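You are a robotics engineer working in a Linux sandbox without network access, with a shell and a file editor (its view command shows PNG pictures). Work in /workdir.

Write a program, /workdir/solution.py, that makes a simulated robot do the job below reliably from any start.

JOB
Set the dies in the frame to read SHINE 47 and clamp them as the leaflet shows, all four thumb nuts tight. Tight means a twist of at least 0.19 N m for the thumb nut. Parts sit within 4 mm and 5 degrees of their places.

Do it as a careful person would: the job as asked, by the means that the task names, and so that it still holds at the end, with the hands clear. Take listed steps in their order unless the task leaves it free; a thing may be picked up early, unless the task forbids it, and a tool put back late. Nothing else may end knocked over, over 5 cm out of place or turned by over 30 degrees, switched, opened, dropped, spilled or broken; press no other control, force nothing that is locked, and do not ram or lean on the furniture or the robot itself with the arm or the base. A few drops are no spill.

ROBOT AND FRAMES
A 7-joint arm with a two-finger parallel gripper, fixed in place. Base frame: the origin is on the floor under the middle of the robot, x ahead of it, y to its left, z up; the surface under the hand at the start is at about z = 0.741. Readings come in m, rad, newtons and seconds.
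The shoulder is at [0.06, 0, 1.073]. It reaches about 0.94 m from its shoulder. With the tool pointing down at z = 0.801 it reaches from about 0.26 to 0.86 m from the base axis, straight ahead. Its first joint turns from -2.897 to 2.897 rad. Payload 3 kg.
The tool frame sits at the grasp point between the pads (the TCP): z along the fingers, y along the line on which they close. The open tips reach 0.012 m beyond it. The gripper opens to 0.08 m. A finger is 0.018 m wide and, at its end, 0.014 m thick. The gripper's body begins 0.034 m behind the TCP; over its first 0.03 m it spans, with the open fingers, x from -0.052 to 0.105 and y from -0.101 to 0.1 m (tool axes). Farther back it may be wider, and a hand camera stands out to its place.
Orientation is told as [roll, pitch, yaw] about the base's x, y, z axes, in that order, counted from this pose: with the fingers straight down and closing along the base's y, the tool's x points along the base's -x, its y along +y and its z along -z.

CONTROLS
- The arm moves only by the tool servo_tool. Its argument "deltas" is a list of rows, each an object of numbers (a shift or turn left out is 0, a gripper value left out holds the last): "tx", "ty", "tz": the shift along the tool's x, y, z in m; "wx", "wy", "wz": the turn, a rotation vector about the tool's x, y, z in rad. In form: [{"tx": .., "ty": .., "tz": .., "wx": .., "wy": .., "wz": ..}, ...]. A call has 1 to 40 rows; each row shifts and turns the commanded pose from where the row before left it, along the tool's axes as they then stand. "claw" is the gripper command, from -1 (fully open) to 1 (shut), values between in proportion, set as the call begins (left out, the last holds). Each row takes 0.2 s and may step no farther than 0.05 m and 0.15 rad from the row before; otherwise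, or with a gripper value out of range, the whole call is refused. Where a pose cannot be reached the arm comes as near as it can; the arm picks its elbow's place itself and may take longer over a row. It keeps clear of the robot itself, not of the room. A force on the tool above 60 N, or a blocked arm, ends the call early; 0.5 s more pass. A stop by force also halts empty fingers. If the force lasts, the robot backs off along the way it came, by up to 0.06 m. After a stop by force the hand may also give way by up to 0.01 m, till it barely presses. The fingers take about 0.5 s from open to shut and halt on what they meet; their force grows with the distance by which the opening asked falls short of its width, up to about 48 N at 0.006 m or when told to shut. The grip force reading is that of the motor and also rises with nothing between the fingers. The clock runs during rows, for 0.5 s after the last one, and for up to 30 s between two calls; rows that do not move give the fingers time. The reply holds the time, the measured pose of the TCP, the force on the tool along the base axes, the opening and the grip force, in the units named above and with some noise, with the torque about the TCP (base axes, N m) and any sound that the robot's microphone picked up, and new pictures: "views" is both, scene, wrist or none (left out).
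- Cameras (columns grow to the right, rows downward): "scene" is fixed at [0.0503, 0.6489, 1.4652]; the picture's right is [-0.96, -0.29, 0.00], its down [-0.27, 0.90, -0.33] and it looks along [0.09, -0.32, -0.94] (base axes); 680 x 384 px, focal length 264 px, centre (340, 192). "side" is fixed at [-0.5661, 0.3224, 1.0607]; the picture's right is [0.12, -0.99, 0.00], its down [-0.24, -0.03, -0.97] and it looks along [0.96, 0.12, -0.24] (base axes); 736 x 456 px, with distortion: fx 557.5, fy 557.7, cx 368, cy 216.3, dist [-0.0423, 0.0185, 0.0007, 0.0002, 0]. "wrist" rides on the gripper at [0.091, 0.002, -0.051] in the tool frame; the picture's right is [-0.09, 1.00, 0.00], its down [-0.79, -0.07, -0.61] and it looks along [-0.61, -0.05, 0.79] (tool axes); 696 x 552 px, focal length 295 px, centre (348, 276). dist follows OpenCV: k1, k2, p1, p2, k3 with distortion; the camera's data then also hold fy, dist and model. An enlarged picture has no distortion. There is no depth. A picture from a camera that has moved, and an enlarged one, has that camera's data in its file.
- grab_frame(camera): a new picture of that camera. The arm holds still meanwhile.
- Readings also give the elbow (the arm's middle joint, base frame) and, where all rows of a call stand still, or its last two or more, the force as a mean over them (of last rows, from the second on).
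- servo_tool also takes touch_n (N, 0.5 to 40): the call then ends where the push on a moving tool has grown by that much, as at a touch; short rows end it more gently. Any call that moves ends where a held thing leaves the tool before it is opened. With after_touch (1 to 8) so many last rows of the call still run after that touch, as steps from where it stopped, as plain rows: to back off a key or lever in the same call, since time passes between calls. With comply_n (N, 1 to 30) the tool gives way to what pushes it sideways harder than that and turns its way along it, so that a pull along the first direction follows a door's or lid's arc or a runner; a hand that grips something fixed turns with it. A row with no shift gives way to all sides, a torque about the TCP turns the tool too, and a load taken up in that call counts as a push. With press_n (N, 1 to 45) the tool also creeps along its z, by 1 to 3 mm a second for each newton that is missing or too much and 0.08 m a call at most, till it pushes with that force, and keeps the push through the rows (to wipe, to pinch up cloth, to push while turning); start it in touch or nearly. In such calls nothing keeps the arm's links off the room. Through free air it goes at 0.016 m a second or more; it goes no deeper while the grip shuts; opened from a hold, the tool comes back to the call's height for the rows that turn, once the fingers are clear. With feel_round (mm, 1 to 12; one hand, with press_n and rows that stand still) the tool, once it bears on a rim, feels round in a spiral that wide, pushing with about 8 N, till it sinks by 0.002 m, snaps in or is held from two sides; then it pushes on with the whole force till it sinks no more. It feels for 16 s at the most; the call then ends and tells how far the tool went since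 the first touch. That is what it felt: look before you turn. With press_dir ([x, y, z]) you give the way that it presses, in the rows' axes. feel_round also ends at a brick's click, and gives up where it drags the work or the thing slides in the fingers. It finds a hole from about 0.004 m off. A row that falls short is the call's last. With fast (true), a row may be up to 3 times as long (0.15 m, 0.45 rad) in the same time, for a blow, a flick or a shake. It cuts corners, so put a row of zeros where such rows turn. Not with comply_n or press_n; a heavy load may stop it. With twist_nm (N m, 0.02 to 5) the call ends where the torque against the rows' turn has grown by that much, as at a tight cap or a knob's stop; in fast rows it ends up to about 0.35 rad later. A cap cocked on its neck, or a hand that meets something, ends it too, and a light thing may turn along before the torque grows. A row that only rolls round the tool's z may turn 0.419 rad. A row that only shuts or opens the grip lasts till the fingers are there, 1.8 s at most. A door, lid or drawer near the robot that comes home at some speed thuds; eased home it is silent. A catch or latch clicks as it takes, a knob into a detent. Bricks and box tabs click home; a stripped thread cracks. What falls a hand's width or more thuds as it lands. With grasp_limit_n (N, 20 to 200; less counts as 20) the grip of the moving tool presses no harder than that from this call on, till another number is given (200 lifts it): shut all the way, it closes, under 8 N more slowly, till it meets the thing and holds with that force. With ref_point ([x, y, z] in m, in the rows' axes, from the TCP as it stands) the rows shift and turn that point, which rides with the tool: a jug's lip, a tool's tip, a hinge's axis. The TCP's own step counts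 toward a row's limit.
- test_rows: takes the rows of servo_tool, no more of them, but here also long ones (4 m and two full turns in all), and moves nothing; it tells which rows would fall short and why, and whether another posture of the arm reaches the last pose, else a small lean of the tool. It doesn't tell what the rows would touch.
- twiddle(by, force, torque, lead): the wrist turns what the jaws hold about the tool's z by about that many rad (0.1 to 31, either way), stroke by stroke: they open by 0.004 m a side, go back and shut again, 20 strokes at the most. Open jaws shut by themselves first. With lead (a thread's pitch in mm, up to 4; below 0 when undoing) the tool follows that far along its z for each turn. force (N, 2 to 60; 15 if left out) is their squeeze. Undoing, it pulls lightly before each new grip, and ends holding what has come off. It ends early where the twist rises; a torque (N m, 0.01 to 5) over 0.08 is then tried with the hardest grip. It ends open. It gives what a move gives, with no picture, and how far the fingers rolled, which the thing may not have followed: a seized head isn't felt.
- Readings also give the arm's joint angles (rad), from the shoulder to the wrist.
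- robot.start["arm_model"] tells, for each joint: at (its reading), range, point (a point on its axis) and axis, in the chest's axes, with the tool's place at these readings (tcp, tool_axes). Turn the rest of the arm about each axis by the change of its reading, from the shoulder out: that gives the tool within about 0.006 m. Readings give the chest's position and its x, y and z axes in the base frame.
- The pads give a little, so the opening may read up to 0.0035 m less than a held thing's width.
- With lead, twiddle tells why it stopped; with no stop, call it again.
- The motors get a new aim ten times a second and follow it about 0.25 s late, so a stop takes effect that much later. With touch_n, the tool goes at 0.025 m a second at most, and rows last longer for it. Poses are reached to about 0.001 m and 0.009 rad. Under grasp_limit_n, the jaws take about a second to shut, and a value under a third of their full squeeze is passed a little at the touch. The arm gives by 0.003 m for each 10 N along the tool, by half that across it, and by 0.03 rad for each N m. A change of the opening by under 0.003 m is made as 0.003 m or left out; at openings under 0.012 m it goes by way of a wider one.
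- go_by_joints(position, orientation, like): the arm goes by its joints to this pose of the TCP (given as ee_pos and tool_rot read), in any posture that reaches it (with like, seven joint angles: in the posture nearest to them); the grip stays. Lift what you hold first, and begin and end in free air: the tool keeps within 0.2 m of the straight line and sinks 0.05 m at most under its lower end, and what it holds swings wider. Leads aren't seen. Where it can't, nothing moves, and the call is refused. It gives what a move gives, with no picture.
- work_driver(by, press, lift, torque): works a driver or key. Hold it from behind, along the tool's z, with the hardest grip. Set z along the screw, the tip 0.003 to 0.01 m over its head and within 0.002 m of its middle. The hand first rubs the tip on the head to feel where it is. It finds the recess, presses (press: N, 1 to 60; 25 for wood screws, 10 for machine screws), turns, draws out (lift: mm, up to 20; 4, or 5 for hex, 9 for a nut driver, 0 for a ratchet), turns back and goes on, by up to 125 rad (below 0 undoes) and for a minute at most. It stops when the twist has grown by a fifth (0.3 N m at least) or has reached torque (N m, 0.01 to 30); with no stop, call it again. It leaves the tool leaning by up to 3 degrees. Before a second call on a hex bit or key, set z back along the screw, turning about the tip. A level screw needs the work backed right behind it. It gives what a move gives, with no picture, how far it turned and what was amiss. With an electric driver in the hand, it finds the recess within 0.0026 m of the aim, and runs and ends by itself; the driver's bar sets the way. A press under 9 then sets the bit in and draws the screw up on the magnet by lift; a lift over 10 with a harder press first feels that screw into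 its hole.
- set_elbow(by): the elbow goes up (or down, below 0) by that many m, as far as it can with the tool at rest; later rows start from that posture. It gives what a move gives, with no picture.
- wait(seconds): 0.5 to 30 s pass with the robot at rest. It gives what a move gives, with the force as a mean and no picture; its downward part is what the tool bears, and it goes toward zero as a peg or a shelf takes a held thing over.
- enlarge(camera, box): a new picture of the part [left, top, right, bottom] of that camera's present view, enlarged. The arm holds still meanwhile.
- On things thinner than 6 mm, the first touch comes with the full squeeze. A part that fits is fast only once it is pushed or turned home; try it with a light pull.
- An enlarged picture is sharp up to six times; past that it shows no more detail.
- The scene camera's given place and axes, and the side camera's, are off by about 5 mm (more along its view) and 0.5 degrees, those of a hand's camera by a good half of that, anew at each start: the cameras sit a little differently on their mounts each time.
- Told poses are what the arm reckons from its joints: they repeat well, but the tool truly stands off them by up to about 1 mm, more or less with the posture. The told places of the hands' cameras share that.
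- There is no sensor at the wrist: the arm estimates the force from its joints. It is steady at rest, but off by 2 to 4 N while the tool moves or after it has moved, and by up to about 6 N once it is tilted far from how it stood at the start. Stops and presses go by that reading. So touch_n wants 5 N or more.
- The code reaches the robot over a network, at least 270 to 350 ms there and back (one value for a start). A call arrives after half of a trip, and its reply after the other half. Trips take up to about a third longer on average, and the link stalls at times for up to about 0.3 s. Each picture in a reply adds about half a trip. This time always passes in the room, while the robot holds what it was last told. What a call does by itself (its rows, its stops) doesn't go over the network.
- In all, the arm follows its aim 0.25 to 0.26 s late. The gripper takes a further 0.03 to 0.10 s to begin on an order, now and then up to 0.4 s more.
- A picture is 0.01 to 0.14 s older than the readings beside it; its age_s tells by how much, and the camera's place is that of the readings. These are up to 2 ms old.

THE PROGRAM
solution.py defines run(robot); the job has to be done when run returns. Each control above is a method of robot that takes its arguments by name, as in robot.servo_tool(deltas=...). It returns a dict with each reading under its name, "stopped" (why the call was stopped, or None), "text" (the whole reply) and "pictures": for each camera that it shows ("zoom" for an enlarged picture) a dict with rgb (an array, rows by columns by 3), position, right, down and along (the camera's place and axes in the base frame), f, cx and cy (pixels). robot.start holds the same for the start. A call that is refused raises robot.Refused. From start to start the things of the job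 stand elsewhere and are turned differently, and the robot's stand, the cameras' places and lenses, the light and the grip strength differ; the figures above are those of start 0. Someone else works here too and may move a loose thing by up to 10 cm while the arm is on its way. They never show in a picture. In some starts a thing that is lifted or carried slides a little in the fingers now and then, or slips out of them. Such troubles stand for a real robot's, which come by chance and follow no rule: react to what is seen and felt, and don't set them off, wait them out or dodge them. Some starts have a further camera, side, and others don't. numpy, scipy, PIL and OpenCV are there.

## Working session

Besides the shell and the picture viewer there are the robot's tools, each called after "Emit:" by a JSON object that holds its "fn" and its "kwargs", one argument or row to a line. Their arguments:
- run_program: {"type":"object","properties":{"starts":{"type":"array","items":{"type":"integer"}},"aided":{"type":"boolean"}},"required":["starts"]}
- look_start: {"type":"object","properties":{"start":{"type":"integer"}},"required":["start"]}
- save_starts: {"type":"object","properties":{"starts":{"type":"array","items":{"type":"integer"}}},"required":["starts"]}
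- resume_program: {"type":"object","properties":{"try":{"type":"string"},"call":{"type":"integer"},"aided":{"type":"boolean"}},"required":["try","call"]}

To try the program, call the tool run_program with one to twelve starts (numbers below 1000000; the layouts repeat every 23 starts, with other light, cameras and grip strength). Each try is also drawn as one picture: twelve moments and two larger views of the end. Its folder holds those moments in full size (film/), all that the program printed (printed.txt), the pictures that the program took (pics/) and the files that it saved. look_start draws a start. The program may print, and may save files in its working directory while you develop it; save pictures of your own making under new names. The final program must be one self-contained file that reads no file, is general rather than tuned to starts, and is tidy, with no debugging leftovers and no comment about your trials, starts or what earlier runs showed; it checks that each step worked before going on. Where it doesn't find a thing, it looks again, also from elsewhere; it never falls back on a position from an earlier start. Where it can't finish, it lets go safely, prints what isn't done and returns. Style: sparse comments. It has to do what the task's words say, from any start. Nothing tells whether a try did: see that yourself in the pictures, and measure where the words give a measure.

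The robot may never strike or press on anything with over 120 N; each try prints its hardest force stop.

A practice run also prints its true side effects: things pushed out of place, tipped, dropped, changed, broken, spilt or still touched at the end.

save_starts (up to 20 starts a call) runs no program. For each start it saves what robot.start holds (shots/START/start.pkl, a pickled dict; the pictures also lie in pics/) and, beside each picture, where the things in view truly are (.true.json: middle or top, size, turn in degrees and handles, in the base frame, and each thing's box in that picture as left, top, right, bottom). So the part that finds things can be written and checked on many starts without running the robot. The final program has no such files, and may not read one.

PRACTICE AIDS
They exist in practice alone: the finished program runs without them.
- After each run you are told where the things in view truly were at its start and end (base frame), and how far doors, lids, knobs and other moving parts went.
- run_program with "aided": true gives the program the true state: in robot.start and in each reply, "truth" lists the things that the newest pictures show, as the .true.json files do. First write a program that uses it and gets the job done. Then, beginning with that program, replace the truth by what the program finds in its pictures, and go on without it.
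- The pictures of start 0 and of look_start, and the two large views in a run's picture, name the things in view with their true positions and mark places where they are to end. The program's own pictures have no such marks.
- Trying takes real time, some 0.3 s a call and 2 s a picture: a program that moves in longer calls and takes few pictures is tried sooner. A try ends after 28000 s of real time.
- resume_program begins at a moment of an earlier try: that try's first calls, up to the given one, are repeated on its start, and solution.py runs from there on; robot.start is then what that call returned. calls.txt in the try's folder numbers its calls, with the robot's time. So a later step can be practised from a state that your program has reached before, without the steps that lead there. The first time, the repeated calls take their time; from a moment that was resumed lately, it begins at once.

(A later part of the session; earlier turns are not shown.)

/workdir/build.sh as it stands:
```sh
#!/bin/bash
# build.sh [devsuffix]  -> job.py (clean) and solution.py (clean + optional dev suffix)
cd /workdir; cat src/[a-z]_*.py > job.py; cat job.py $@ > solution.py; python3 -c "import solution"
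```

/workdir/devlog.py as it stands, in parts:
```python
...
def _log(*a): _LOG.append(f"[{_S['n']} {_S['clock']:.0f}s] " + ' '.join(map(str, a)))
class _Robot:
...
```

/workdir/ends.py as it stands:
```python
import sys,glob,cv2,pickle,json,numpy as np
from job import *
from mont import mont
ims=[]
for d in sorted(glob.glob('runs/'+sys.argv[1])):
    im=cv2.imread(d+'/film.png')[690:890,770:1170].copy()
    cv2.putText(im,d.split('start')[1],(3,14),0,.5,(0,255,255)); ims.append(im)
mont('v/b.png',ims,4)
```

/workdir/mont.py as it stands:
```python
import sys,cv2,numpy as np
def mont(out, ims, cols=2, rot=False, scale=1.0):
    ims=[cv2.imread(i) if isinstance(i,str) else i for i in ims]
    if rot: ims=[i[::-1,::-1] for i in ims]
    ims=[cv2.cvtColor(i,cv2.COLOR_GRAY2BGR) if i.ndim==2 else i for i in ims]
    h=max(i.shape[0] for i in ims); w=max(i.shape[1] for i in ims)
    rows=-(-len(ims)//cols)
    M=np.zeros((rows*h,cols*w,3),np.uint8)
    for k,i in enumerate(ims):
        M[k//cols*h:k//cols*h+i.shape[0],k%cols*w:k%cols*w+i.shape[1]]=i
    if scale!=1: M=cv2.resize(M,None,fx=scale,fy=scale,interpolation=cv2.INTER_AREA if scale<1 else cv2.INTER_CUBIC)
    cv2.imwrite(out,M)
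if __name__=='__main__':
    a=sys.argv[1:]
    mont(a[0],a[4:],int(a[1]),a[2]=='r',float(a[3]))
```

Emit:
{"fn": "run_program", "kwargs": {
  "starts": [162,164,165,167,170,171,174,177,178,180,181,183]
}}

```text
start 162: the program ran to its end; ended at 1399 s after 397 calls; force stops 0; side effects: none; picture: runs/053_start162/film.png
truly, at the start (base frame, m): letter s die middle [0.659, 0.596, 0.754], turned 62.0 degrees; letter h die middle [0.223, 0.516, 0.754], turned 162.0 degrees; letter i die middle [0.09, 0.706, 0.754], turned -79.0 degrees; letter n die middle [0.681, 0.488, 0.754], turned -8.0 degrees; letter e die middle [0.764, 0.53, 0.754], turned 98.0 degrees; die spacer middle [0.13, 0.451, 0.754], turned 36.0 degrees; figure four die middle [0.508, 0.347, 0.754], turned 98.0 degrees; figure seven die middle [0.107, 0.626, 0.754], turned -62.0 degrees; clamp bar middle [0.225, 0.338, 0.748], turned -170.0 degrees; clamp bar middle [0.454, 0.438, 0.748], turned -1.0 degrees; thumb nut middle [0.321, 0.613, 0.752], turned -67.0 degrees; thumb nut middle [0.183, 0.44, 0.752], turned 72.0 degrees; thumb nut middle [0.367, 0.589, 0.752], turned 164.0 degrees; thumb nut middle [0.515, 0.65, 0.752], turned -154.0 degrees
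truly, at the end (base frame, m): letter s die middle [0.312, 0.516, 0.761], turned -179.0 degrees; letter h die middle [0.343, 0.516, 0.761], turned -179.0 degrees; letter i die middle [0.375, 0.516, 0.761], turned 1.0 degrees; letter n die middle [0.407, 0.516, 0.761], turned 0.0 degrees; letter e die middle [0.439, 0.517, 0.761], turned 1.0 degrees; die spacer middle [0.466, 0.517, 0.761], turned 1.0 degrees; figure four die middle [0.492, 0.517, 0.761], turned 1.0 degrees; figure seven die middle [0.524, 0.518, 0.761], turned 1.0 degrees; clamp bar middle [0.417, 0.557, 0.763], turned -179.0 degrees; clamp bar middle [0.418, 0.477, 0.763], turned 1.0 degrees; thumb nut middle [0.554, 0.478, 0.776], turned -32.0 degrees; thumb nut middle [0.283, 0.475, 0.776], turned 138.0 degrees; thumb nut middle [0.553, 0.558, 0.776], turned -130.0 degrees; thumb nut middle [0.282, 0.556, 0.776], turned -82.0 degrees; leaflet middle [0.419, 0.849, 0.881], turned -3.0 degrees; figure one die middle [0.755, 0.412, 0.754], turned 23.0 degrees
Done: setting S
Done: setting H
Done: setting I
Done: setting N
Done: setting E
Done: setting 4
Done: setting 7
Done: closing up 47
Done: setting the spacer
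Done: checking the row
Done: laying the back bar
Done: laying the front bar
Done: fitting the back left nut
Done: fitting the back right nut
Done: fitting the front right nut
Done: fitting the front left nut
Done: tightening the nuts

start 164: the program ran to its end; ended at 1375 s after 364 calls; force stops 1, the hardest at 60 N; side effects: none; picture: runs/053_start164/film.png
truly, at the start (base frame, m): letter s die middle [0.126, 0.528, 0.753], turned 160.0 degrees; letter h die middle [0.402, 0.611, 0.753], turned -39.0 degrees; letter i die middle [0.236, 0.586, 0.753], turned 134.0 degrees; letter n die middle [0.336, 0.749, 0.753], turned 97.0 degrees; letter e die middle [0.537, 0.182, 0.753], turned 130.0 degrees; die spacer middle [0.516, 0.04, 0.753], turned 122.0 degrees; figure four die middle [0.755, 0.183, 0.753], turned -73.0 degrees; figure seven die middle [0.642, 0.173, 0.753], turned -34.0 degrees; clamp bar middle [0.392, 0.179, 0.747], turned 117.0 degrees; clamp bar middle [0.319, 0.399, 0.747], turned -61.0 degrees; thumb nut middle [0.426, 0.523, 0.751], turned -34.0 degrees; thumb nut middle [0.632, 0.356, 0.751], turned -77.0 degrees; thumb nut middle [0.498, 0.52, 0.751], turned 15.0 degrees; thumb nut middle [0.469, 0.482, 0.751], turned -35.0 degrees
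truly, at the end (base frame, m): letter s die middle [0.376, 0.478, 0.761], turned 128.0 degrees; letter h die middle [0.396, 0.451, 0.761], turned -52.0 degrees; letter i die middle [0.417, 0.425, 0.761], turned 128.0 degrees; letter n die middle [0.437, 0.399, 0.761], turned 128.0 degrees; letter e die middle [0.458, 0.373, 0.761], turned -52.0 degrees; die spacer middle [0.475, 0.351, 0.761], turned 128.0 degrees; figure four die middle [0.492, 0.329, 0.761], turned -52.0 degrees; figure seven die middle [0.513, 0.303, 0.761], turned -52.0 degrees; clamp bar middle [0.411, 0.364, 0.763], turned 128.0 degrees; clamp bar middle [0.477, 0.416, 0.763], turned -52.0 degrees; thumb nut middle [0.323, 0.476, 0.776], turned 19.0 degrees; thumb nut middle [0.39, 0.528, 0.776], turned -60.0 degrees; thumb nut middle [0.565, 0.304, 0.776], turned 1.0 degrees; thumb nut middle [0.499, 0.252, 0.776], turned -7.0 degrees; leaflet middle [0.697, 0.614, 0.883], turned -51.0 degrees
Done: setting S
Done: setting H
Done: setting I
Done: setting N
Done: setting E
Done: setting 4
Done: setting 7
Done: closing up 47
Done: setting the spacer
Done: checking the row
Done: laying the back bar
Done: laying the front bar
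Done: fitting the back left nut
Done: fitting the back right nut
Done: fitting the front right nut
Done: fitting the front left nut
Done: tightening the nuts

start 165: the program ran to its end; ended at 1520 s after 378 calls; force stops 0; side effects: none; picture: runs/053_start165/film.png
truly, at the start (base frame, m): letter s die middle [0.556, 0.119, 0.753], turned 117.0 degrees; letter h die middle [0.36, 0.625, 0.753], turned -112.0 degrees; letter i die middle [0.238, 0.725, 0.753], turned -92.0 degrees; letter n die middle [0.727, 0.185, 0.753], turned -146.0 degrees; letter e die middle [0.443, 0.073, 0.753], turned -3.0 degrees; die spacer middle [0.274, 0.594, 0.753], turned -106.0 degrees; figure four die middle [0.775, 0.27, 0.753], turned 15.0 degrees; figure seven die middle [0.218, 0.525, 0.753], turned 30.0 degrees; clamp bar middle [0.29, 0.259, 0.747], turned -39.0 degrees; clamp bar middle [0.283, 0.355, 0.747], turned -43.0 degrees; thumb nut middle [0.553, 0.453, 0.75], turned 44.0 degrees; thumb nut middle [0.569, 0.324, 0.75], turned -3.0 degrees; thumb nut middle [0.183, 0.654, 0.75], turned 50.0 degrees; thumb nut middle [0.52, 0.162, 0.75], turned -56.0 degrees
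truly, at the end (base frame, m): letter s die middle [0.348, 0.45, 0.761], turned 133.0 degrees; letter h die middle [0.372, 0.424, 0.761], turned -47.0 degrees; letter i die middle [0.397, 0.398, 0.761], turned -47.0 degrees; letter n die middle [0.421, 0.372, 0.761], turned -47.0 degrees; letter e die middle [0.445, 0.346, 0.761], turned -47.0 degrees; die spacer middle [0.465, 0.325, 0.761], turned -47.0 degrees; figure four die middle [0.486, 0.303, 0.761], turned -47.0 degrees; figure seven die middle [0.511, 0.277, 0.761], turned -47.0 degrees; clamp bar middle [0.396, 0.333, 0.764], turned -47.0 degrees; clamp bar middle [0.461, 0.395, 0.764], turned -47.0 degrees; thumb nut middle [0.566, 0.284, 0.778], turned -63.0 degrees; thumb nut middle [0.501, 0.222, 0.778], turned -78.0 degrees; thumb nut middle [0.358, 0.505, 0.778], turned -59.0 degrees; thumb nut middle [0.292, 0.443, 0.778], turned -102.0 degrees; leaflet middle [0.594, 0.646, 0.874], turned -41.0 degrees; figure one die middle [0.662, 0.056, 0.753], turned -3.0 degrees
Done: setting S
Done: setting H
Done: setting I
Done: setting N
Done: setting E
Done: setting 4
Done: setting 7
Done: closing up 47
Done: setting the spacer
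Done: checking the row
Done: laying the back bar
Done: laying the front bar
Done: fitting the back left nut
Done: fitting the back right nut
Done: fitting the front right nut
Done: fitting the front left nut
Done: tightening the nuts

start 167: the program ran to its end; ended at 1551 s after 412 calls; force stops 0; side effects: none; picture: runs/053_start167/film.png
truly, at the start (base frame, m): letter s die middle [0.23, 0.578, 0.751], turned 37.0 degrees; letter h die middle [0.593, 0.316, 0.751], turned -145.0 degrees; letter i die middle [0.586, 0.426, 0.751], turned 89.0 degrees; letter n die middle [0.1, 0.599, 0.751], turned -74.0 degrees; letter e die middle [0.755, 0.492, 0.751], turned 39.0 degrees; die spacer middle [0.061, 0.4, 0.751], turned 11.0 degrees; figure four die middle [-0.008, 0.386, 0.751], turned -5.0 degrees; figure seven die middle [0.581, 0.59, 0.751], turned 2.0 degrees; clamp bar middle [0.298, 0.269, 0.746], turned -9.0 degrees; clamp bar middle [0.345, 0.364, 0.746], turned -9.0 degrees; thumb nut middle [-0.006, 0.5, 0.749], turned -78.0 degrees; thumb nut middle [0.516, 0.511, 0.75], turned 11.0 degrees; thumb nut middle [0.307, 0.56, 0.749], turned -33.0 degrees; thumb nut middle [0.422, 0.547, 0.749], turned -18.0 degrees
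truly, at the end (base frame, m): letter s die middle [0.203, 0.47, 0.76], turned 175.0 degrees; letter h die middle [0.238, 0.467, 0.76], turned -5.0 degrees; letter i die middle [0.274, 0.464, 0.76], turned 175.0 degrees; letter n die middle [0.309, 0.461, 0.76], turned -5.0 degrees; letter e die middle [0.345, 0.458, 0.76], turned -5.0 degrees; die spacer middle [0.375, 0.456, 0.76], turned -5.0 degrees; figure four die middle [0.405, 0.454, 0.76], turned -5.0 degrees; figure seven die middle [0.44, 0.451, 0.76], turned -5.0 degrees; clamp bar middle [0.318, 0.415, 0.763], turned -5.0 degrees; clamp bar middle [0.325, 0.505, 0.763], turned -5.0 degrees; thumb nut middle [0.166, 0.427, 0.777], turned 138.0 degrees; thumb nut middle [0.47, 0.403, 0.777], turned -104.0 degrees; thumb nut middle [0.173, 0.517, 0.777], turned -139.0 degrees; thumb nut middle [0.477, 0.493, 0.777], turned -160.0 degrees; leaflet middle [0.32, 0.776, 0.876], turned 2.0 degrees; figure one die middle [0.719, 0.375, 0.751], turned 16.0 degrees
Done: setting S
H: the H is not where it was expected; trying again
Done: setting H
Done: setting I
Done: setting N
Done: setting E
Done: setting 4
Done: setting 7
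Done: closing up 47
Done: setting the spacer
Done: checking the row
Done: laying the back bar
Done: laying the front bar
Done: fitting the back left nut
Done: fitting the back right nut
Done: fitting the front right nut
Done: fitting the front left nut
Done: tightening the nuts

start 170: the program ran to its end; ended at 1497 s after 410 calls; force stops 0; side effects: none; picture: runs/053_start170/film.png
truly, at the start (base frame, m): letter s die middle [0.456, 0.766, 0.745], turned -62.0 degrees; letter h die middle [0.573, 0.098, 0.745], turned 53.0 degrees; letter i die middle [0.635, 0.205, 0.745], turned -50.0 degrees; letter n die middle [0.793, 0.296, 0.745], turned 48.0 degrees; letter e die middle [0.492, 0.568, 0.745], turned 30.0 degrees; die spacer middle [0.513, 0.204, 0.745], turned -138.0 degrees; figure four die middle [0.627, 0.497, 0.745], turned -24.0 degrees; figure seven die middle [0.315, 0.577, 0.745], turned 147.0 degrees; clamp bar middle [0.353, 0.372, 0.739], turned -41.0 degrees; clamp bar middle [0.458, 0.359, 0.739], turned -44.0 degrees; thumb nut middle [0.662, 0.459, 0.743], turned 175.0 degrees; thumb nut middle [0.507, 0.64, 0.743], turned 146.0 degrees; thumb nut middle [0.694, 0.373, 0.743], turned 130.0 degrees; thumb nut middle [0.657, 0.309, 0.743], turned -48.0 degrees; figure one die middle [0.685, 0.122, 0.745], turned -82.0 degrees; letter f die middle [0.212, 0.596, 0.745], turned -43.0 degrees
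truly, at the end (base frame, m): letter s die middle [0.43, 0.503, 0.753], turned -47.0 degrees; letter h die middle [0.453, 0.478, 0.753], turned 133.0 degrees; letter i die middle [0.475, 0.453, 0.753], turned -47.0 degrees; letter n die middle [0.498, 0.429, 0.753], turned 133.0 degrees; letter e die middle [0.521, 0.404, 0.753], turned -47.0 degrees; die spacer middle [0.54, 0.383, 0.753], turned -47.0 degrees; figure four die middle [0.56, 0.363, 0.753], turned -47.0 degrees; figure seven die middle [0.582, 0.338, 0.753], turned -47.0 degrees; clamp bar middle [0.537, 0.449, 0.755], turned -47.0 degrees; clamp bar middle [0.475, 0.392, 0.755], turned -47.0 degrees; thumb nut middle [0.44, 0.554, 0.769], turned -151.0 degrees; thumb nut middle [0.572, 0.286, 0.769], turned -148.0 degrees; thumb nut middle [0.634, 0.344, 0.769], turned 162.0 degrees; thumb nut middle [0.378, 0.497, 0.769], turned -34.0 degrees; leaflet middle [0.735, 0.641, 0.859], turned -41.0 degrees; letter f die middle [0.212, 0.596, 0.745], turned -43.0 degrees
Done: setting S
Done: setting H
Done: setting I
Done: setting N
Done: setting E
Done: setting 4
Done: setting 7
Done: closing up 47
Done: setting the spacer
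Done: checking the row
Done: laying the back bar
Done: laying the front bar
Done: fitting the back left nut
Done: fitting the back right nut
Done: fitting the front right nut
Done: fitting the front left nut
Done: tightening the nuts

start 171: the program ran to its end; ended at 1347 s after 385 calls; force stops 0; side effects: none; picture: runs/053_start171/film.png
truly, at the start (base frame, m): letter s die middle [0.57, 0.344, 0.747], turned -81.0 degrees; letter h die middle [-0.036, 0.553, 0.747], turned 5.0 degrees; letter i die middle [0.658, 0.63, 0.747], turned -17.0 degrees; letter n die middle [0.55, 0.668, 0.747], turned -40.0 degrees; letter e die middle [0.145, 0.578, 0.747], turned 108.0 degrees; die spacer middle [0.087, 0.381, 0.747], turned 16.0 degrees; figure four die middle [0.595, 0.429, 0.747], turned -14.0 degrees; figure seven die middle [0.014, 0.337, 0.747], turned -37.0 degrees; clamp bar middle [0.312, 0.326, 0.741], turned 8.0 degrees; clamp bar middle [0.315, 0.384, 0.741], turned 11.0 degrees; thumb nut middle [0.307, 0.651, 0.745], turned -71.0 degrees; thumb nut middle [0.056, 0.463, 0.745], turned 54.0 degrees; thumb nut middle [0.502, 0.517, 0.745], turned 111.0 degrees; thumb nut middle [0.517, 0.416, 0.745], turned 146.0 degrees; letter f die middle [-0.047, 0.405, 0.747], turned -12.0 degrees; leaflet middle [0.269, 0.804, 0.862], turned -1.0 degrees
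truly, at the end (base frame, m): letter s die middle [0.177, 0.488, 0.756], turned 3.0 degrees; letter h die middle [0.213, 0.49, 0.756], turned 3.0 degrees; letter i die middle [0.249, 0.492, 0.756], turned 3.0 degrees; letter n die middle [0.286, 0.494, 0.756], turned 3.0 degrees; letter e die middle [0.322, 0.496, 0.756], turned 3.0 degrees; die spacer middle [0.353, 0.498, 0.756], turned 3.0 degrees; figure four die middle [0.383, 0.499, 0.756], turned 3.0 degrees; figure seven die middle [0.419, 0.502, 0.756], turned 3.0 degrees; clamp bar middle [0.3, 0.448, 0.759], turned 3.0 degrees; clamp bar middle [0.296, 0.541, 0.759], turned 3.0 degrees; thumb nut middle [0.145, 0.44, 0.773], turned 173.0 degrees; thumb nut middle [0.451, 0.549, 0.773], turned -153.0 degrees; thumb nut middle [0.456, 0.457, 0.773], turned -158.0 degrees; thumb nut middle [0.14, 0.532, 0.773], turned -3.0 degrees; leaflet middle [0.269, 0.804, 0.862], turned -1.0 degrees; letter f die middle [-0.047, 0.405, 0.747], turned -12.0 degrees
Done: setting S
Done: setting H
Done: setting I
Done: setting N
Done: setting E
Done: setting 4
Done: setting 7
Done: closing up 47
Done: setting the spacer
Done: checking the row
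Done: laying the back bar
Done: laying the front bar
Done: fitting the back left nut
Done: fitting the back right nut
Done: fitting the front right nut
Done: fitting the front left nut
Done: tightening the nuts

start 174: the program ran to its end; ended at 1549 s after 391 calls; force stops 0; side effects: none; picture: runs/053_start174/film.png
truly, at the start (base frame, m): letter s die middle [0.583, 0.49, 0.75], turned 98.0 degrees; letter h die middle [0.153, 0.648, 0.75], turned 54.0 degrees; letter i die middle [0.692, 0.478, 0.75], turned 82.0 degrees; letter n die middle [0.564, 0.323, 0.75], turned -132.0 degrees; letter e die middle [0.445, 0.627, 0.75], turned -57.0 degrees; die spacer middle [0.048, 0.354, 0.75], turned -26.0 degrees; figure four die middle [0.091, 0.556, 0.75], turned -128.0 degrees; figure seven die middle [0.001, 0.615, 0.75], turned 169.0 degrees; clamp bar middle [0.259, 0.328, 0.744], turned 177.0 degrees; clamp bar middle [0.336, 0.397, 0.744], turned -2.0 degrees; thumb nut middle [0.376, 0.58, 0.748], turned 159.0 degrees; thumb nut middle [0.549, 0.599, 0.748], turned 178.0 degrees; thumb nut middle [0.558, 0.536, 0.748], turned 159.0 degrees; thumb nut middle [0.581, 0.395, 0.748], turned 30.0 degrees; letter f die middle [-0.005, 0.392, 0.75], turned -11.0 degrees
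truly, at the end (base frame, m): letter s die middle [0.224, 0.493, 0.758], turned 177.0 degrees; letter h die middle [0.26, 0.49, 0.758], turned 177.0 degrees; letter i die middle [0.296, 0.488, 0.758], turned 177.0 degrees; letter n die middle [0.333, 0.486, 0.758], turned -3.0 degrees; letter e die middle [0.369, 0.484, 0.758], turned -3.0 degrees; die spacer middle [0.4, 0.482, 0.758], turned -3.0 degrees; figure four die middle [0.43, 0.48, 0.758], turned -3.0 degrees; figure seven die middle [0.467, 0.479, 0.758], turned -3.0 degrees; clamp bar middle [0.348, 0.532, 0.761], turned 177.0 degrees; clamp bar middle [0.342, 0.439, 0.761], turned -3.0 degrees; thumb nut middle [0.187, 0.449, 0.776], turned -146.0 degrees; thumb nut middle [0.193, 0.541, 0.776], turned -129.0 degrees; thumb nut middle [0.498, 0.431, 0.776], turned -138.0 degrees; thumb nut middle [0.503, 0.523, 0.776], turned 82.0 degrees; leaflet middle [0.395, 0.815, 0.861], turned -5.0 degrees
Done: setting S
Done: setting H
Done: setting I
Done: setting N
Done: setting E
Done: setting 4
Done: setting 7
Done: closing up 47
Done: setting the spacer
Done: checking the row
Done: laying the back bar
Done: laying the front bar
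Done: fitting the back left nut
Done: fitting the back right nut
Done: fitting the front right nut
Done: fitting the front left nut
Done: tightening the nuts

start 177: the program ran to its end; ended at 1516 s after 416 calls; force stops 0; side effects: none; picture: runs/053_start177/film.png
truly, at the start (base frame, m): letter s die middle [0.689, 0.273, 0.757], turned -89.0 degrees; letter h die middle [0.794, 0.4, 0.757], turned -169.0 degrees; letter i die middle [0.519, 0.259, 0.757], turned -143.0 degrees; letter n die middle [0.364, 0.698, 0.757], turned -74.0 degrees; letter e die middle [0.683, 0.407, 0.757], turned -52.0 degrees; die spacer middle [0.099, 0.585, 0.757], turned 41.0 degrees; figure four die middle [0.249, 0.666, 0.757], turned -126.0 degrees; figure seven die middle [0.152, 0.703, 0.757], turned 138.0 degrees; clamp bar middle [0.353, 0.319, 0.752], turned -32.0 degrees; clamp bar middle [0.344, 0.454, 0.752], turned -37.0 degrees; thumb nut middle [0.543, 0.623, 0.755], turned -54.0 degrees; thumb nut middle [0.415, 0.651, 0.755], turned -134.0 degrees; thumb nut middle [0.209, 0.426, 0.755], turned -111.0 degrees; thumb nut middle [0.663, 0.471, 0.755], turned 1.0 degrees; figure one die middle [0.624, 0.149, 0.757], turned -40.0 degrees
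truly, at the end (base frame, m): letter s die middle [0.323, 0.59, 0.765], turned -44.0 degrees; letter h die middle [0.346, 0.567, 0.765], turned -44.0 degrees; letter i die middle [0.369, 0.544, 0.765], turned -44.0 degrees; letter n die middle [0.392, 0.521, 0.765], turned -44.0 degrees; letter e die middle [0.415, 0.499, 0.765], turned -44.0 degrees; die spacer middle [0.434, 0.48, 0.765], turned 136.0 degrees; figure four die middle [0.454, 0.462, 0.765], turned -44.0 degrees; figure seven die middle [0.477, 0.439, 0.765], turned -44.0 degrees; clamp bar middle [0.428, 0.542, 0.767], turned -44.0 degrees; clamp bar middle [0.371, 0.485, 0.767], turned -44.0 degrees; thumb nut middle [0.272, 0.581, 0.78], turned -139.0 degrees; thumb nut middle [0.47, 0.388, 0.78], turned 107.0 degrees; thumb nut middle [0.527, 0.447, 0.78], turned 44.0 degrees; thumb nut middle [0.329, 0.64, 0.78], turned -114.0 degrees; leaflet middle [0.674, 0.681, 0.877], turned -40.0 degrees
Done: setting S
Done: setting H
Done: setting I
Done: setting N
E: the E slipped out; trying again
Done: setting E
4: the 4 slipped out; trying again
Done: setting 4
Done: setting 7
Done: closing up 47
Done: setting the spacer
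Done: checking the row
bar: the bar slipped out; trying again
Done: laying the back bar
Done: laying the front bar
Done: fitting the back left nut
Done: fitting the back right nut
Done: fitting the front right nut
Done: fitting the front left nut
Done: tightening the nuts

start 178: the program ran to its end; ended at 1574 s after 409 calls; force stops 0; side effects: none; picture: runs/053_start178/film.png
truly, at the start (base frame, m): letter s die middle [0.679, 0.408, 0.747], turned 144.0 degrees; letter h die middle [0.056, 0.609, 0.747], turned -31.0 degrees; letter i die middle [0.252, 0.671, 0.747], turned 42.0 degrees; letter n die middle [0.137, 0.804, 0.747], turned -117.0 degrees; letter e die middle [0.001, 0.5, 0.747], turned -10.0 degrees; die spacer middle [0.49, 0.372, 0.747], turned 36.0 degrees; figure four die middle [0.468, 0.264, 0.747], turned 123.0 degrees; figure seven die middle [0.38, 0.187, 0.747], turned 54.0 degrees; clamp bar middle [0.197, 0.356, 0.741], turned -45.0 degrees; clamp bar middle [0.262, 0.39, 0.741], turned -39.0 degrees; thumb nut middle [0.111, 0.751, 0.745], turned -101.0 degrees; thumb nut middle [0.084, 0.71, 0.745], turned -137.0 degrees; thumb nut middle [0.32, 0.549, 0.745], turned 117.0 degrees; thumb nut middle [0.392, 0.552, 0.745], turned -84.0 degrees; figure one die middle [0.541, 0.143, 0.747], turned 10.0 degrees; leaflet middle [0.537, 0.655, 0.87], turned -38.0 degrees
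truly, at the end (base frame, m): letter s die middle [0.172, 0.559, 0.756], turned 141.0 degrees; letter h die middle [0.2, 0.536, 0.756], turned -39.0 degrees; letter i die middle [0.229, 0.512, 0.756], turned 141.0 degrees; letter n die middle [0.257, 0.49, 0.756], turned -39.0 degrees; letter e die middle [0.286, 0.467, 0.756], turned -39.0 degrees; die spacer middle [0.31, 0.448, 0.756], turned 142.0 degrees; figure four die middle [0.334, 0.428, 0.756], turned -39.0 degrees; figure seven die middle [0.363, 0.405, 0.756], turned -39.0 degrees; clamp bar middle [0.297, 0.519, 0.759], turned -39.0 degrees; clamp bar middle [0.239, 0.445, 0.759], turned -39.0 degrees; thumb nut middle [0.174, 0.616, 0.773], turned -99.0 degrees; thumb nut middle [0.419, 0.42, 0.773], turned 157.0 degrees; thumb nut middle [0.36, 0.348, 0.773], turned 113.0 degrees; thumb nut middle [0.116, 0.544, 0.773], turned -31.0 degrees; leaflet middle [0.537, 0.655, 0.87], turned -38.0 degrees
Done: setting S
Done: setting H
Done: setting I
Done: setting N
Done: setting E
Done: setting 4
Done: setting 7
Done: closing up 47
spacer: the spacer slipped out; trying again
spacer: the spacer lies otherwise than it seemed; trying again
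Done: setting the spacer
Done: checking the row
Done: laying the back bar
Done: laying the front bar
Done: fitting the back left nut
Done: fitting the back right nut
Done: fitting the front right nut
Done: fitting the front left nut
Done: tightening the nuts

start 180: the program ran to its end; ended at 1540 s after 424 calls; force stops 0; side effects: none; picture: runs/053_start180/film.png
truly, at the start (base frame, m): letter s die middle [0.618, 0.455, 0.76], turned -34.0 degrees; letter h die middle [0.301, 0.788, 0.76], turned -96.0 degrees; letter i die middle [0.599, 0.558, 0.76], turned -31.0 degrees; letter n die middle [0.201, 0.64, 0.76], turned 124.0 degrees; letter e die middle [0.712, 0.526, 0.76], turned 139.0 degrees; die spacer middle [0.136, 0.605, 0.76], turned -174.0 degrees; figure four die middle [0.203, 0.721, 0.76], turned -41.0 degrees; figure seven die middle [0.582, 0.267, 0.76], turned 152.0 degrees; clamp bar middle [0.373, 0.377, 0.755], turned 132.0 degrees; clamp bar middle [0.384, 0.453, 0.755], turned -40.0 degrees; thumb nut middle [0.448, 0.657, 0.758], turned -143.0 degrees; thumb nut middle [0.409, 0.764, 0.758], turned 174.0 degrees; thumb nut middle [0.698, 0.33, 0.758], turned -11.0 degrees; thumb nut middle [0.567, 0.654, 0.758], turned 96.0 degrees
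truly, at the end (base frame, m): letter s die middle [0.345, 0.621, 0.769], turned -40.0 degrees; letter h die middle [0.371, 0.599, 0.769], turned -40.0 degrees; letter i die middle [0.397, 0.577, 0.769], turned -40.0 degrees; letter n die middle [0.423, 0.554, 0.769], turned 140.0 degrees; letter e die middle [0.45, 0.532, 0.769], turned -41.0 degrees; die spacer middle [0.471, 0.514, 0.769], turned 140.0 degrees; figure four die middle [0.493, 0.494, 0.769], turned -41.0 degrees; figure seven die middle [0.519, 0.472, 0.769], turned -41.0 degrees; clamp bar middle [0.404, 0.513, 0.771], turned 139.0 degrees; clamp bar middle [0.46, 0.58, 0.771], turned -41.0 degrees; thumb nut middle [0.349, 0.675, 0.785], turned 9.0 degrees; thumb nut middle [0.515, 0.419, 0.785], turned -58.0 degrees; thumb nut middle [0.571, 0.485, 0.785], turned 138.0 degrees; thumb nut middle [0.293, 0.609, 0.785], turned -79.0 degrees; leaflet middle [0.58, 0.833, 0.883], turned -44.0 degrees
Done: setting S
Done: setting H
I: the I is not where it was expected; trying again
Done: setting I
Done: setting N
Done: setting E
Done: setting 4
Done: setting 7
Done: closing up 47
Done: setting the spacer
Done: checking the row
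Done: laying the back bar
Done: laying the front bar
Done: fitting the back left nut
Done: fitting the back right nut
Done: fitting the front right nut
Done: fitting the front left nut
Done: tightening the nuts

start 181: the program ran to its end; ended at 1600 s after 396 calls; force stops 0; side effects: none; picture: runs/053_start181/film.png
truly, at the start (base frame, m): letter s die middle [0.642, 0.006, 0.743], turned 126.0 degrees; letter h die middle [0.635, 0.279, 0.743], turned 19.0 degrees; letter i die middle [0.237, 0.399, 0.743], turned -49.0 degrees; letter n die middle [0.416, 0.594, 0.743], turned -66.0 degrees; letter e die middle [0.855, 0.15, 0.743], turned 111.0 degrees; die spacer middle [0.742, 0.126, 0.743], turned 127.0 degrees; figure four die middle [0.331, 0.26, 0.743], turned -41.0 degrees; figure seven die middle [0.357, 0.65, 0.743], turned 110.0 degrees; clamp bar middle [0.48, 0.048, 0.738], turned 122.0 degrees; clamp bar middle [0.434, 0.256, 0.738], turned -45.0 degrees; thumb nut middle [0.461, 0.534, 0.741], turned 28.0 degrees; thumb nut middle [0.355, 0.464, 0.741], turned -76.0 degrees; thumb nut middle [0.653, 0.391, 0.741], turned -22.0 degrees; thumb nut middle [0.537, 0.369, 0.741], turned 162.0 degrees; figure one die middle [0.739, -0.019, 0.743], turned -17.0 degrees
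truly, at the end (base frame, m): letter s die middle [0.44, 0.378, 0.752], turned 130.0 degrees; letter h die middle [0.462, 0.351, 0.752], turned 130.0 degrees; letter i die middle [0.484, 0.324, 0.752], turned -50.0 degrees; letter n die middle [0.506, 0.297, 0.752], turned -50.0 degrees; letter e die middle [0.528, 0.27, 0.752], turned -50.0 degrees; die spacer middle [0.546, 0.249, 0.752], turned 129.0 degrees; figure four die middle [0.565, 0.226, 0.752], turned -50.0 degrees; figure seven die middle [0.587, 0.198, 0.752], turned -50.0 degrees; clamp bar middle [0.547, 0.316, 0.754], turned 130.0 degrees; clamp bar middle [0.479, 0.259, 0.754], turned -50.0 degrees; thumb nut middle [0.453, 0.43, 0.768], turned 30.0 degrees; thumb nut middle [0.642, 0.202, 0.768], turned -101.0 degrees; thumb nut middle [0.385, 0.374, 0.768], turned 44.0 degrees; thumb nut middle [0.574, 0.146, 0.768], turned -164.0 degrees; leaflet middle [0.803, 0.463, 0.872], turned -47.0 degrees
Done: setting S
Done: setting H
Done: setting I
Done: setting N
Done: setting E
Done: setting 4
Done: setting 7
Done: closing up 47
Done: setting the spacer
Done: checking the row
Done: laying the back bar
Done: laying the front bar
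Done: fitting the back left nut
Done: fitting the back right nut
Done: fitting the front right nut
Done: fitting the front left nut
Done: tightening the nuts

start 183: the program ran to its end; ended at 1567 s after 404 calls; force stops 0; side effects: none; picture: runs/053_start183/film.png
truly, at the start (base frame, m): letter s die middle [0.5, 0.228, 0.76], turned -11.0 degrees; letter h die middle [0.576, 0.228, 0.76], turned -26.0 degrees; letter i die middle [0.247, 0.608, 0.76], turned -44.0 degrees; letter n die middle [0.821, 0.277, 0.76], turned -166.0 degrees; letter e die middle [0.325, 0.841, 0.76], turned 167.0 degrees; die spacer middle [0.675, 0.365, 0.76], turned -5.0 degrees; figure four die middle [0.379, 0.737, 0.76], turned 147.0 degrees; figure seven die middle [0.213, 0.784, 0.76], turned 21.0 degrees; clamp bar middle [0.347, 0.403, 0.754], turned -57.0 degrees; clamp bar middle [0.206, 0.474, 0.754], turned 129.0 degrees; thumb nut middle [0.651, 0.507, 0.758], turned 3.0 degrees; thumb nut middle [0.578, 0.546, 0.758], turned 35.0 degrees; thumb nut middle [0.693, 0.442, 0.758], turned 154.0 degrees; thumb nut middle [0.373, 0.449, 0.758], turned 83.0 degrees; letter f die middle [0.14, 0.681, 0.76], turned -4.0 degrees
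truly, at the end (base frame, m): letter s die middle [0.375, 0.601, 0.768], turned 132.0 degrees; letter h die middle [0.398, 0.575, 0.768], turned -48.0 degrees; letter i die middle [0.422, 0.549, 0.768], turned -48.0 degrees; letter n die middle [0.445, 0.523, 0.768], turned -48.0 degrees; letter e die middle [0.469, 0.497, 0.768], turned -48.0 degrees; die spacer middle [0.489, 0.475, 0.768], turned 132.0 degrees; figure four die middle [0.508, 0.454, 0.768], turned -48.0 degrees; figure seven die middle [0.532, 0.428, 0.768], turned -48.0 degrees; clamp bar middle [0.486, 0.544, 0.771], turned -48.0 degrees; clamp bar middle [0.42, 0.485, 0.771], turned 133.0 degrees; thumb nut middle [0.32, 0.595, 0.785], turned 29.0 degrees; thumb nut middle [0.521, 0.374, 0.785], turned 93.0 degrees; thumb nut middle [0.385, 0.655, 0.785], turned -148.0 degrees; thumb nut middle [0.587, 0.434, 0.785], turned 76.0 degrees; leaflet middle [0.706, 0.716, 0.883], turned -51.0 degrees; letter f die middle [0.14, 0.681, 0.76], turned -4.0 degrees
Done: setting S
H: the H is not where it was expected; trying again
Done: setting H
Done: setting I
Done: setting N
Done: setting E
Done: setting 4
Done: setting 7
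Done: closing up 47
Done: setting the spacer
Done: checking the row
Done: laying the back bar
Done: laying the front bar
Done: fitting the back left nut
Done: fitting the back right nut
Done: fitting the front right nut
Done: fitting the front left nut
Done: tightening the nuts
```

```bash
cd /workdir && python3 ends.py '053*'; cat tw.py; python3 tw.py '053*'; head -c 600 runs/053_start164/calls.txt; echo ...; grep -n -i -E 'force|stopp' runs/053_start164/calls.txt | cut -c1-260 | head -40
```

```text
import sys,re,glob,pickle,numpy as np
for d in sorted(sum((glob.glob('runs/'+a) for a in sys.argv[1:]),[])):
    o=[]
    for l in open(d+'/log.txt'):
        m=re.search(r"twiddle \{'by': ([\d.]+).*'torque': ([\d.]+).*-> (.*?)\[.* w [\d.]+ ([\d.]+)",l)
        if m: o.append(('|' if m[1]=='3' else '')+f"{float(m[4]):.2f}".replace('14.00','F')+('*' if 'twist' in m[3] else '?' if m[3].strip() else ''))
    D=pickle.load(open(d+'/dev.pkl','rb'))
    print(d[5:],f"S{D['scale']:.3f}",' '.join(o))
    hist={}
    for n,v in sorted(D['views'].items()):
        for t in v['truth'] or []:
            if t['name']=='thumb nut' and t['centre'][2]>D['frame'][2,3]+.03 and t['centre'][2]<D['frame'][2,3]+.039*D['scale']:
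                hist.setdefault(tuple(np.sign(np.linalg.inv(D['frame'])@[*t['centre'],1])[:2]),[]).append(t.get('yaw',t.get('turn')))
    if hist: print('    yaw',[ (h[0],h[-1]) for h in hist.values()])
1 0.2 s grab_frame
2 2.2 s servo_tool
3 4.5 s servo_tool
4 4.8 s grab_frame
5 7.5 s servo_tool
6 7.9 s grab_frame
7 11.4 s servo_tool
8 11.8 s grab_frame
9 16.3 s servo_tool
10 16.7 s grab_frame
11 22.1 s servo_tool
12 22.4 s grab_frame
13 26.9 s servo_tool
14 27.2 s grab_frame
15 29.2 s servo_tool
16 29.6 s grab_frame
17 31.7 s servo_tool
18 32.1 s grab_frame
19 34.7 s servo_tool
20 35.2 s grab_frame
21 37.9 s servo_tool
22 38.3 s grab_frame
23 40.6 s servo_tool
24 40.9 s grab_frame
25 43.3 s servo_tool
26 43.6 s grab_frame
27 46.3 s servo_tool
28 46.7 s grab_frame
29 48.8 s servo_tool
30 49....Traceback (most recent call last):
  File "/workdir/tw.py", line 4, in <module>
    for l in open(d+'/log.txt'):
             ~~~~^^^^^^^^^^^^^^
FileNotFoundError: [Errno 2] No such file or directory: 'runs/053_start162/log.txt'
```

View /workdir/v/b.png

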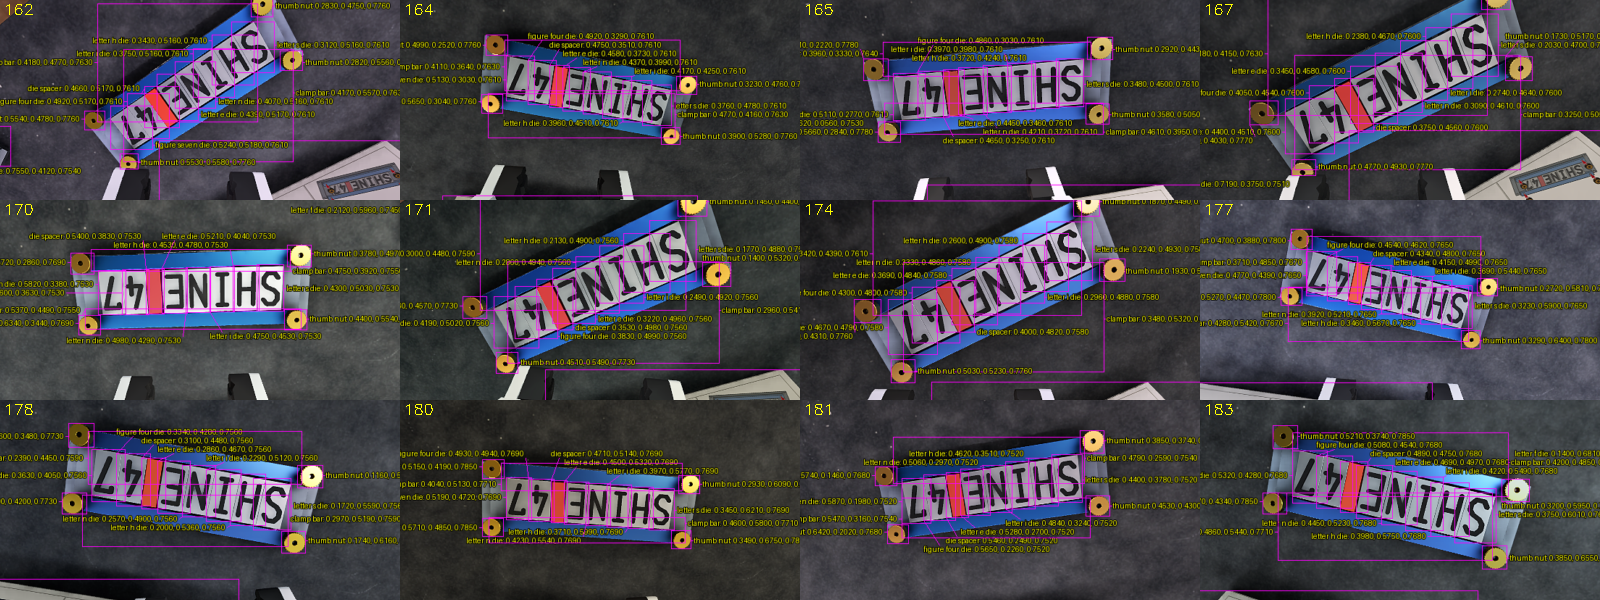

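```bash
cd /workdir && grep -h -B2 -A2 -i -E 'above 60|60 N|force on' runs/04[5-9]*/log.txt | cut -c1-230 | head -30; python3 tw.py '052*'; cat > dev_force.py <<'E'

_ga = _Robot.__getattr__
def _ga2(s, name):
    f = _ga(s, name)
    def call(**kw):
        r = f(**kw)
        if r['stopped'] and 'force' in r['stopped'] or norm(r.get('wrist_force', 0)) > 25:
            _log('FORCE', name, r['text'].replace('\n', ' ; ')[:900])
        return r
    return call
_Robot.__getattr__ = _ga2
E
./build.sh devlog.py dev_force.py
```

```text
[252 644s]  seized nut w 24.4/25.4
[254 648s]  hold nut moved 0.3 | 1.00>1.00 [ 0.  -0.  -0.1][-1.7  0.4  0. ]
[257 653s] servo_tool {'touch_n': 8} -> stopped in row 4: the force on the tool changed by as much a [0.5646, 0.3038, 0.7919] [2.3, 0.9, 0.2] w 0.0244  
[260 709s] twiddle {'by': 14, 'force': 15, 'torque': 0.2, 'lead': 1.2} ->  [0.5649, 0.3037, 0.7905] [0.7, -1.0, 0.4] w 0.0386 13.998 
[263 766s] twiddle {'by': 14, 'force': 15, 'torque': 0.2, 'lead': 1.2} ->  [0.5643, 0.3038, 0.7881] [-0.4, -0.3, 2.0] w 0.0382 13.998 
--
[277 850s]  seized nut w 24.0/25.4
[279 854s]  hold nut moved 0.2 | 1.00>1.00 [-0.   0.  -0.1][-0.5  0.5 -0. ]
[281 858s] servo_tool {'touch_n': 8} -> stopped in row 4: the force on the tool changed by as much a [0.4984, 0.2523, 0.7917] [-0.1, 1.4, 0.4] w 0.0238  
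[284 914s] twiddle {'by': 14, 'force': 15, 'torque': 0.2, 'lead': 1.2} ->  [0.4995, 0.2511, 0.7915] [0.1, -0.8, -0.2] w 0.0382 13.998 
[287 971s] twiddle {'by': 14, 'force': 15, 'torque': 0.2, 'lead': 1.2} ->  [0.4985, 0.2518, 0.7883] [-0.2, -1.1, 0.5] w 0.0388 13.998 
--
[301 1047s]  seized nut w 24.4/25.4
[303 1051s]  hold nut moved 0.0 | 1.00>1.00 [ 0.  -0.  -0.1][-0.7  1.2 -0. ]
[305 1054s] servo_tool {'touch_n': 8} -> stopped in row 4: the force on the tool changed by as much a [0.3232, 0.4752, 0.7921] [-0.4, 2.6, -0.1] w 0.0244  
[308 1110s] twiddle {'by': 14, 'force': 15, 'torque': 0.2, 'lead': 1.2} ->  [0.3229, 0.4751, 0.7895] [0.3, -0.5, 2.2] w 0.0382 13.998 
[311 1167s] twiddle {'by': 14, 'force': 15, 'torque': 0.2, 'lead': 1.2} ->  [0.3231, 0.4753, 0.7889] [0.1, -0.8, -1.2] w 0.0388 13.998 
--
[82 158s]  seized I w 62.8/63.4
[84 162s]  hold I moved 0.0 | 0.84>0.80 [0.1 0.  0. ][-0.  -0.2  0. ]
[87 167s] servo_tool {'touch_n': 8} -> stopped in row 6: the force on the tool changed by as much a [0.279, 0.4892, 0.7863] [-1.6, 0.6, -1.5] w 0.0628  
[87 167s]  ease False [ 0.1 -0.6 -6.8] [-1.6, 0.6, -1.5]
[89 169s]  hold I moved 0.0 | 0.83>0.83 [0.2 0.  0.1][-0.  -0.4  0. ]
--
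[103 193s]  seized N w 63.2/63.4
[105 197s]  hold N moved 2.4 | 0.74>0.73 [-0.3 -0.1 -0.2][ 0.   0.9 -0. ]
[107 202s] servo_tool {'touch_n': 8} -> stopped in row 7: the force on the tool changed by as much a [0.3014, 0.4622, 0.7824] [-1.4, -1.0, -2.2] w 0.0624  
[111 207s]  measure N [-11.9   0.3   8.4] yaw -0.1 tilt 0.0 d [ 0.1 -0.1 -0.2] q 0.86 | 0.86>0.85 [-0. -0. -0.][ 0.1  0.3 -0.1]
[111 207s] >> Done: setting N
--
052_start142 S1.046 F F F 3.21* F F F 3.19* F F F 2.46* F F F 2.95* |0.37* |1.40* |0.04* |0.02*
    yaw [(-17.0, -17.0), (-83.0, -83.0), (-64.0, -64.0), (-96.0, -96.0)]
```

Emit:
{"fn": "run_program", "kwargs": {
  "starts": [164],
  "aided": true
}}

```text
start 164: the program ran to its end; ended at 1356 s after 355 calls; force stops 0; side effects: none; picture: runs/054_start164/film.png
truly, at the start (base frame, m): letter s die middle [0.126, 0.528, 0.753], turned 160.0 degrees; letter h die middle [0.402, 0.611, 0.753], turned -39.0 degrees; letter i die middle [0.236, 0.586, 0.753], turned 134.0 degrees; letter n die middle [0.336, 0.749, 0.753], turned 97.0 degrees; letter e die middle [0.537, 0.182, 0.753], turned 130.0 degrees; die spacer middle [0.516, 0.04, 0.753], turned 122.0 degrees; figure four die middle [0.755, 0.183, 0.753], turned -73.0 degrees; figure seven die middle [0.642, 0.173, 0.753], turned -34.0 degrees; clamp bar middle [0.392, 0.179, 0.747], turned 117.0 degrees; clamp bar middle [0.319, 0.399, 0.747], turned -61.0 degrees; thumb nut middle [0.426, 0.523, 0.751], turned -34.0 degrees; thumb nut middle [0.632, 0.356, 0.751], turned -77.0 degrees; thumb nut middle [0.498, 0.52, 0.751], turned 15.0 degrees; thumb nut middle [0.469, 0.482, 0.751], turned -35.0 degrees
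truly, at the end (base frame, m): letter s die middle [0.376, 0.478, 0.761], turned 128.0 degrees; letter h die middle [0.396, 0.451, 0.761], turned -52.0 degrees; letter i die middle [0.417, 0.425, 0.761], turned 128.0 degrees; letter n die middle [0.437, 0.399, 0.761], turned 128.0 degrees; letter e die middle [0.458, 0.373, 0.761], turned -52.0 degrees; die spacer middle [0.475, 0.35, 0.761], turned 128.0 degrees; figure four die middle [0.492, 0.329, 0.761], turned -52.0 degrees; figure seven die middle [0.513, 0.302, 0.761], turned -52.0 degrees; clamp bar middle [0.412, 0.364, 0.763], turned 128.0 degrees; clamp bar middle [0.477, 0.417, 0.763], turned -52.0 degrees; thumb nut middle [0.323, 0.476, 0.776], turned 4.0 degrees; thumb nut middle [0.39, 0.528, 0.776], turned -54.0 degrees; thumb nut middle [0.565, 0.304, 0.776], turned 2.0 degrees; thumb nut middle [0.499, 0.252, 0.776], turned -12.0 degrees; leaflet middle [0.697, 0.614, 0.883], turned -51.0 degrees
```

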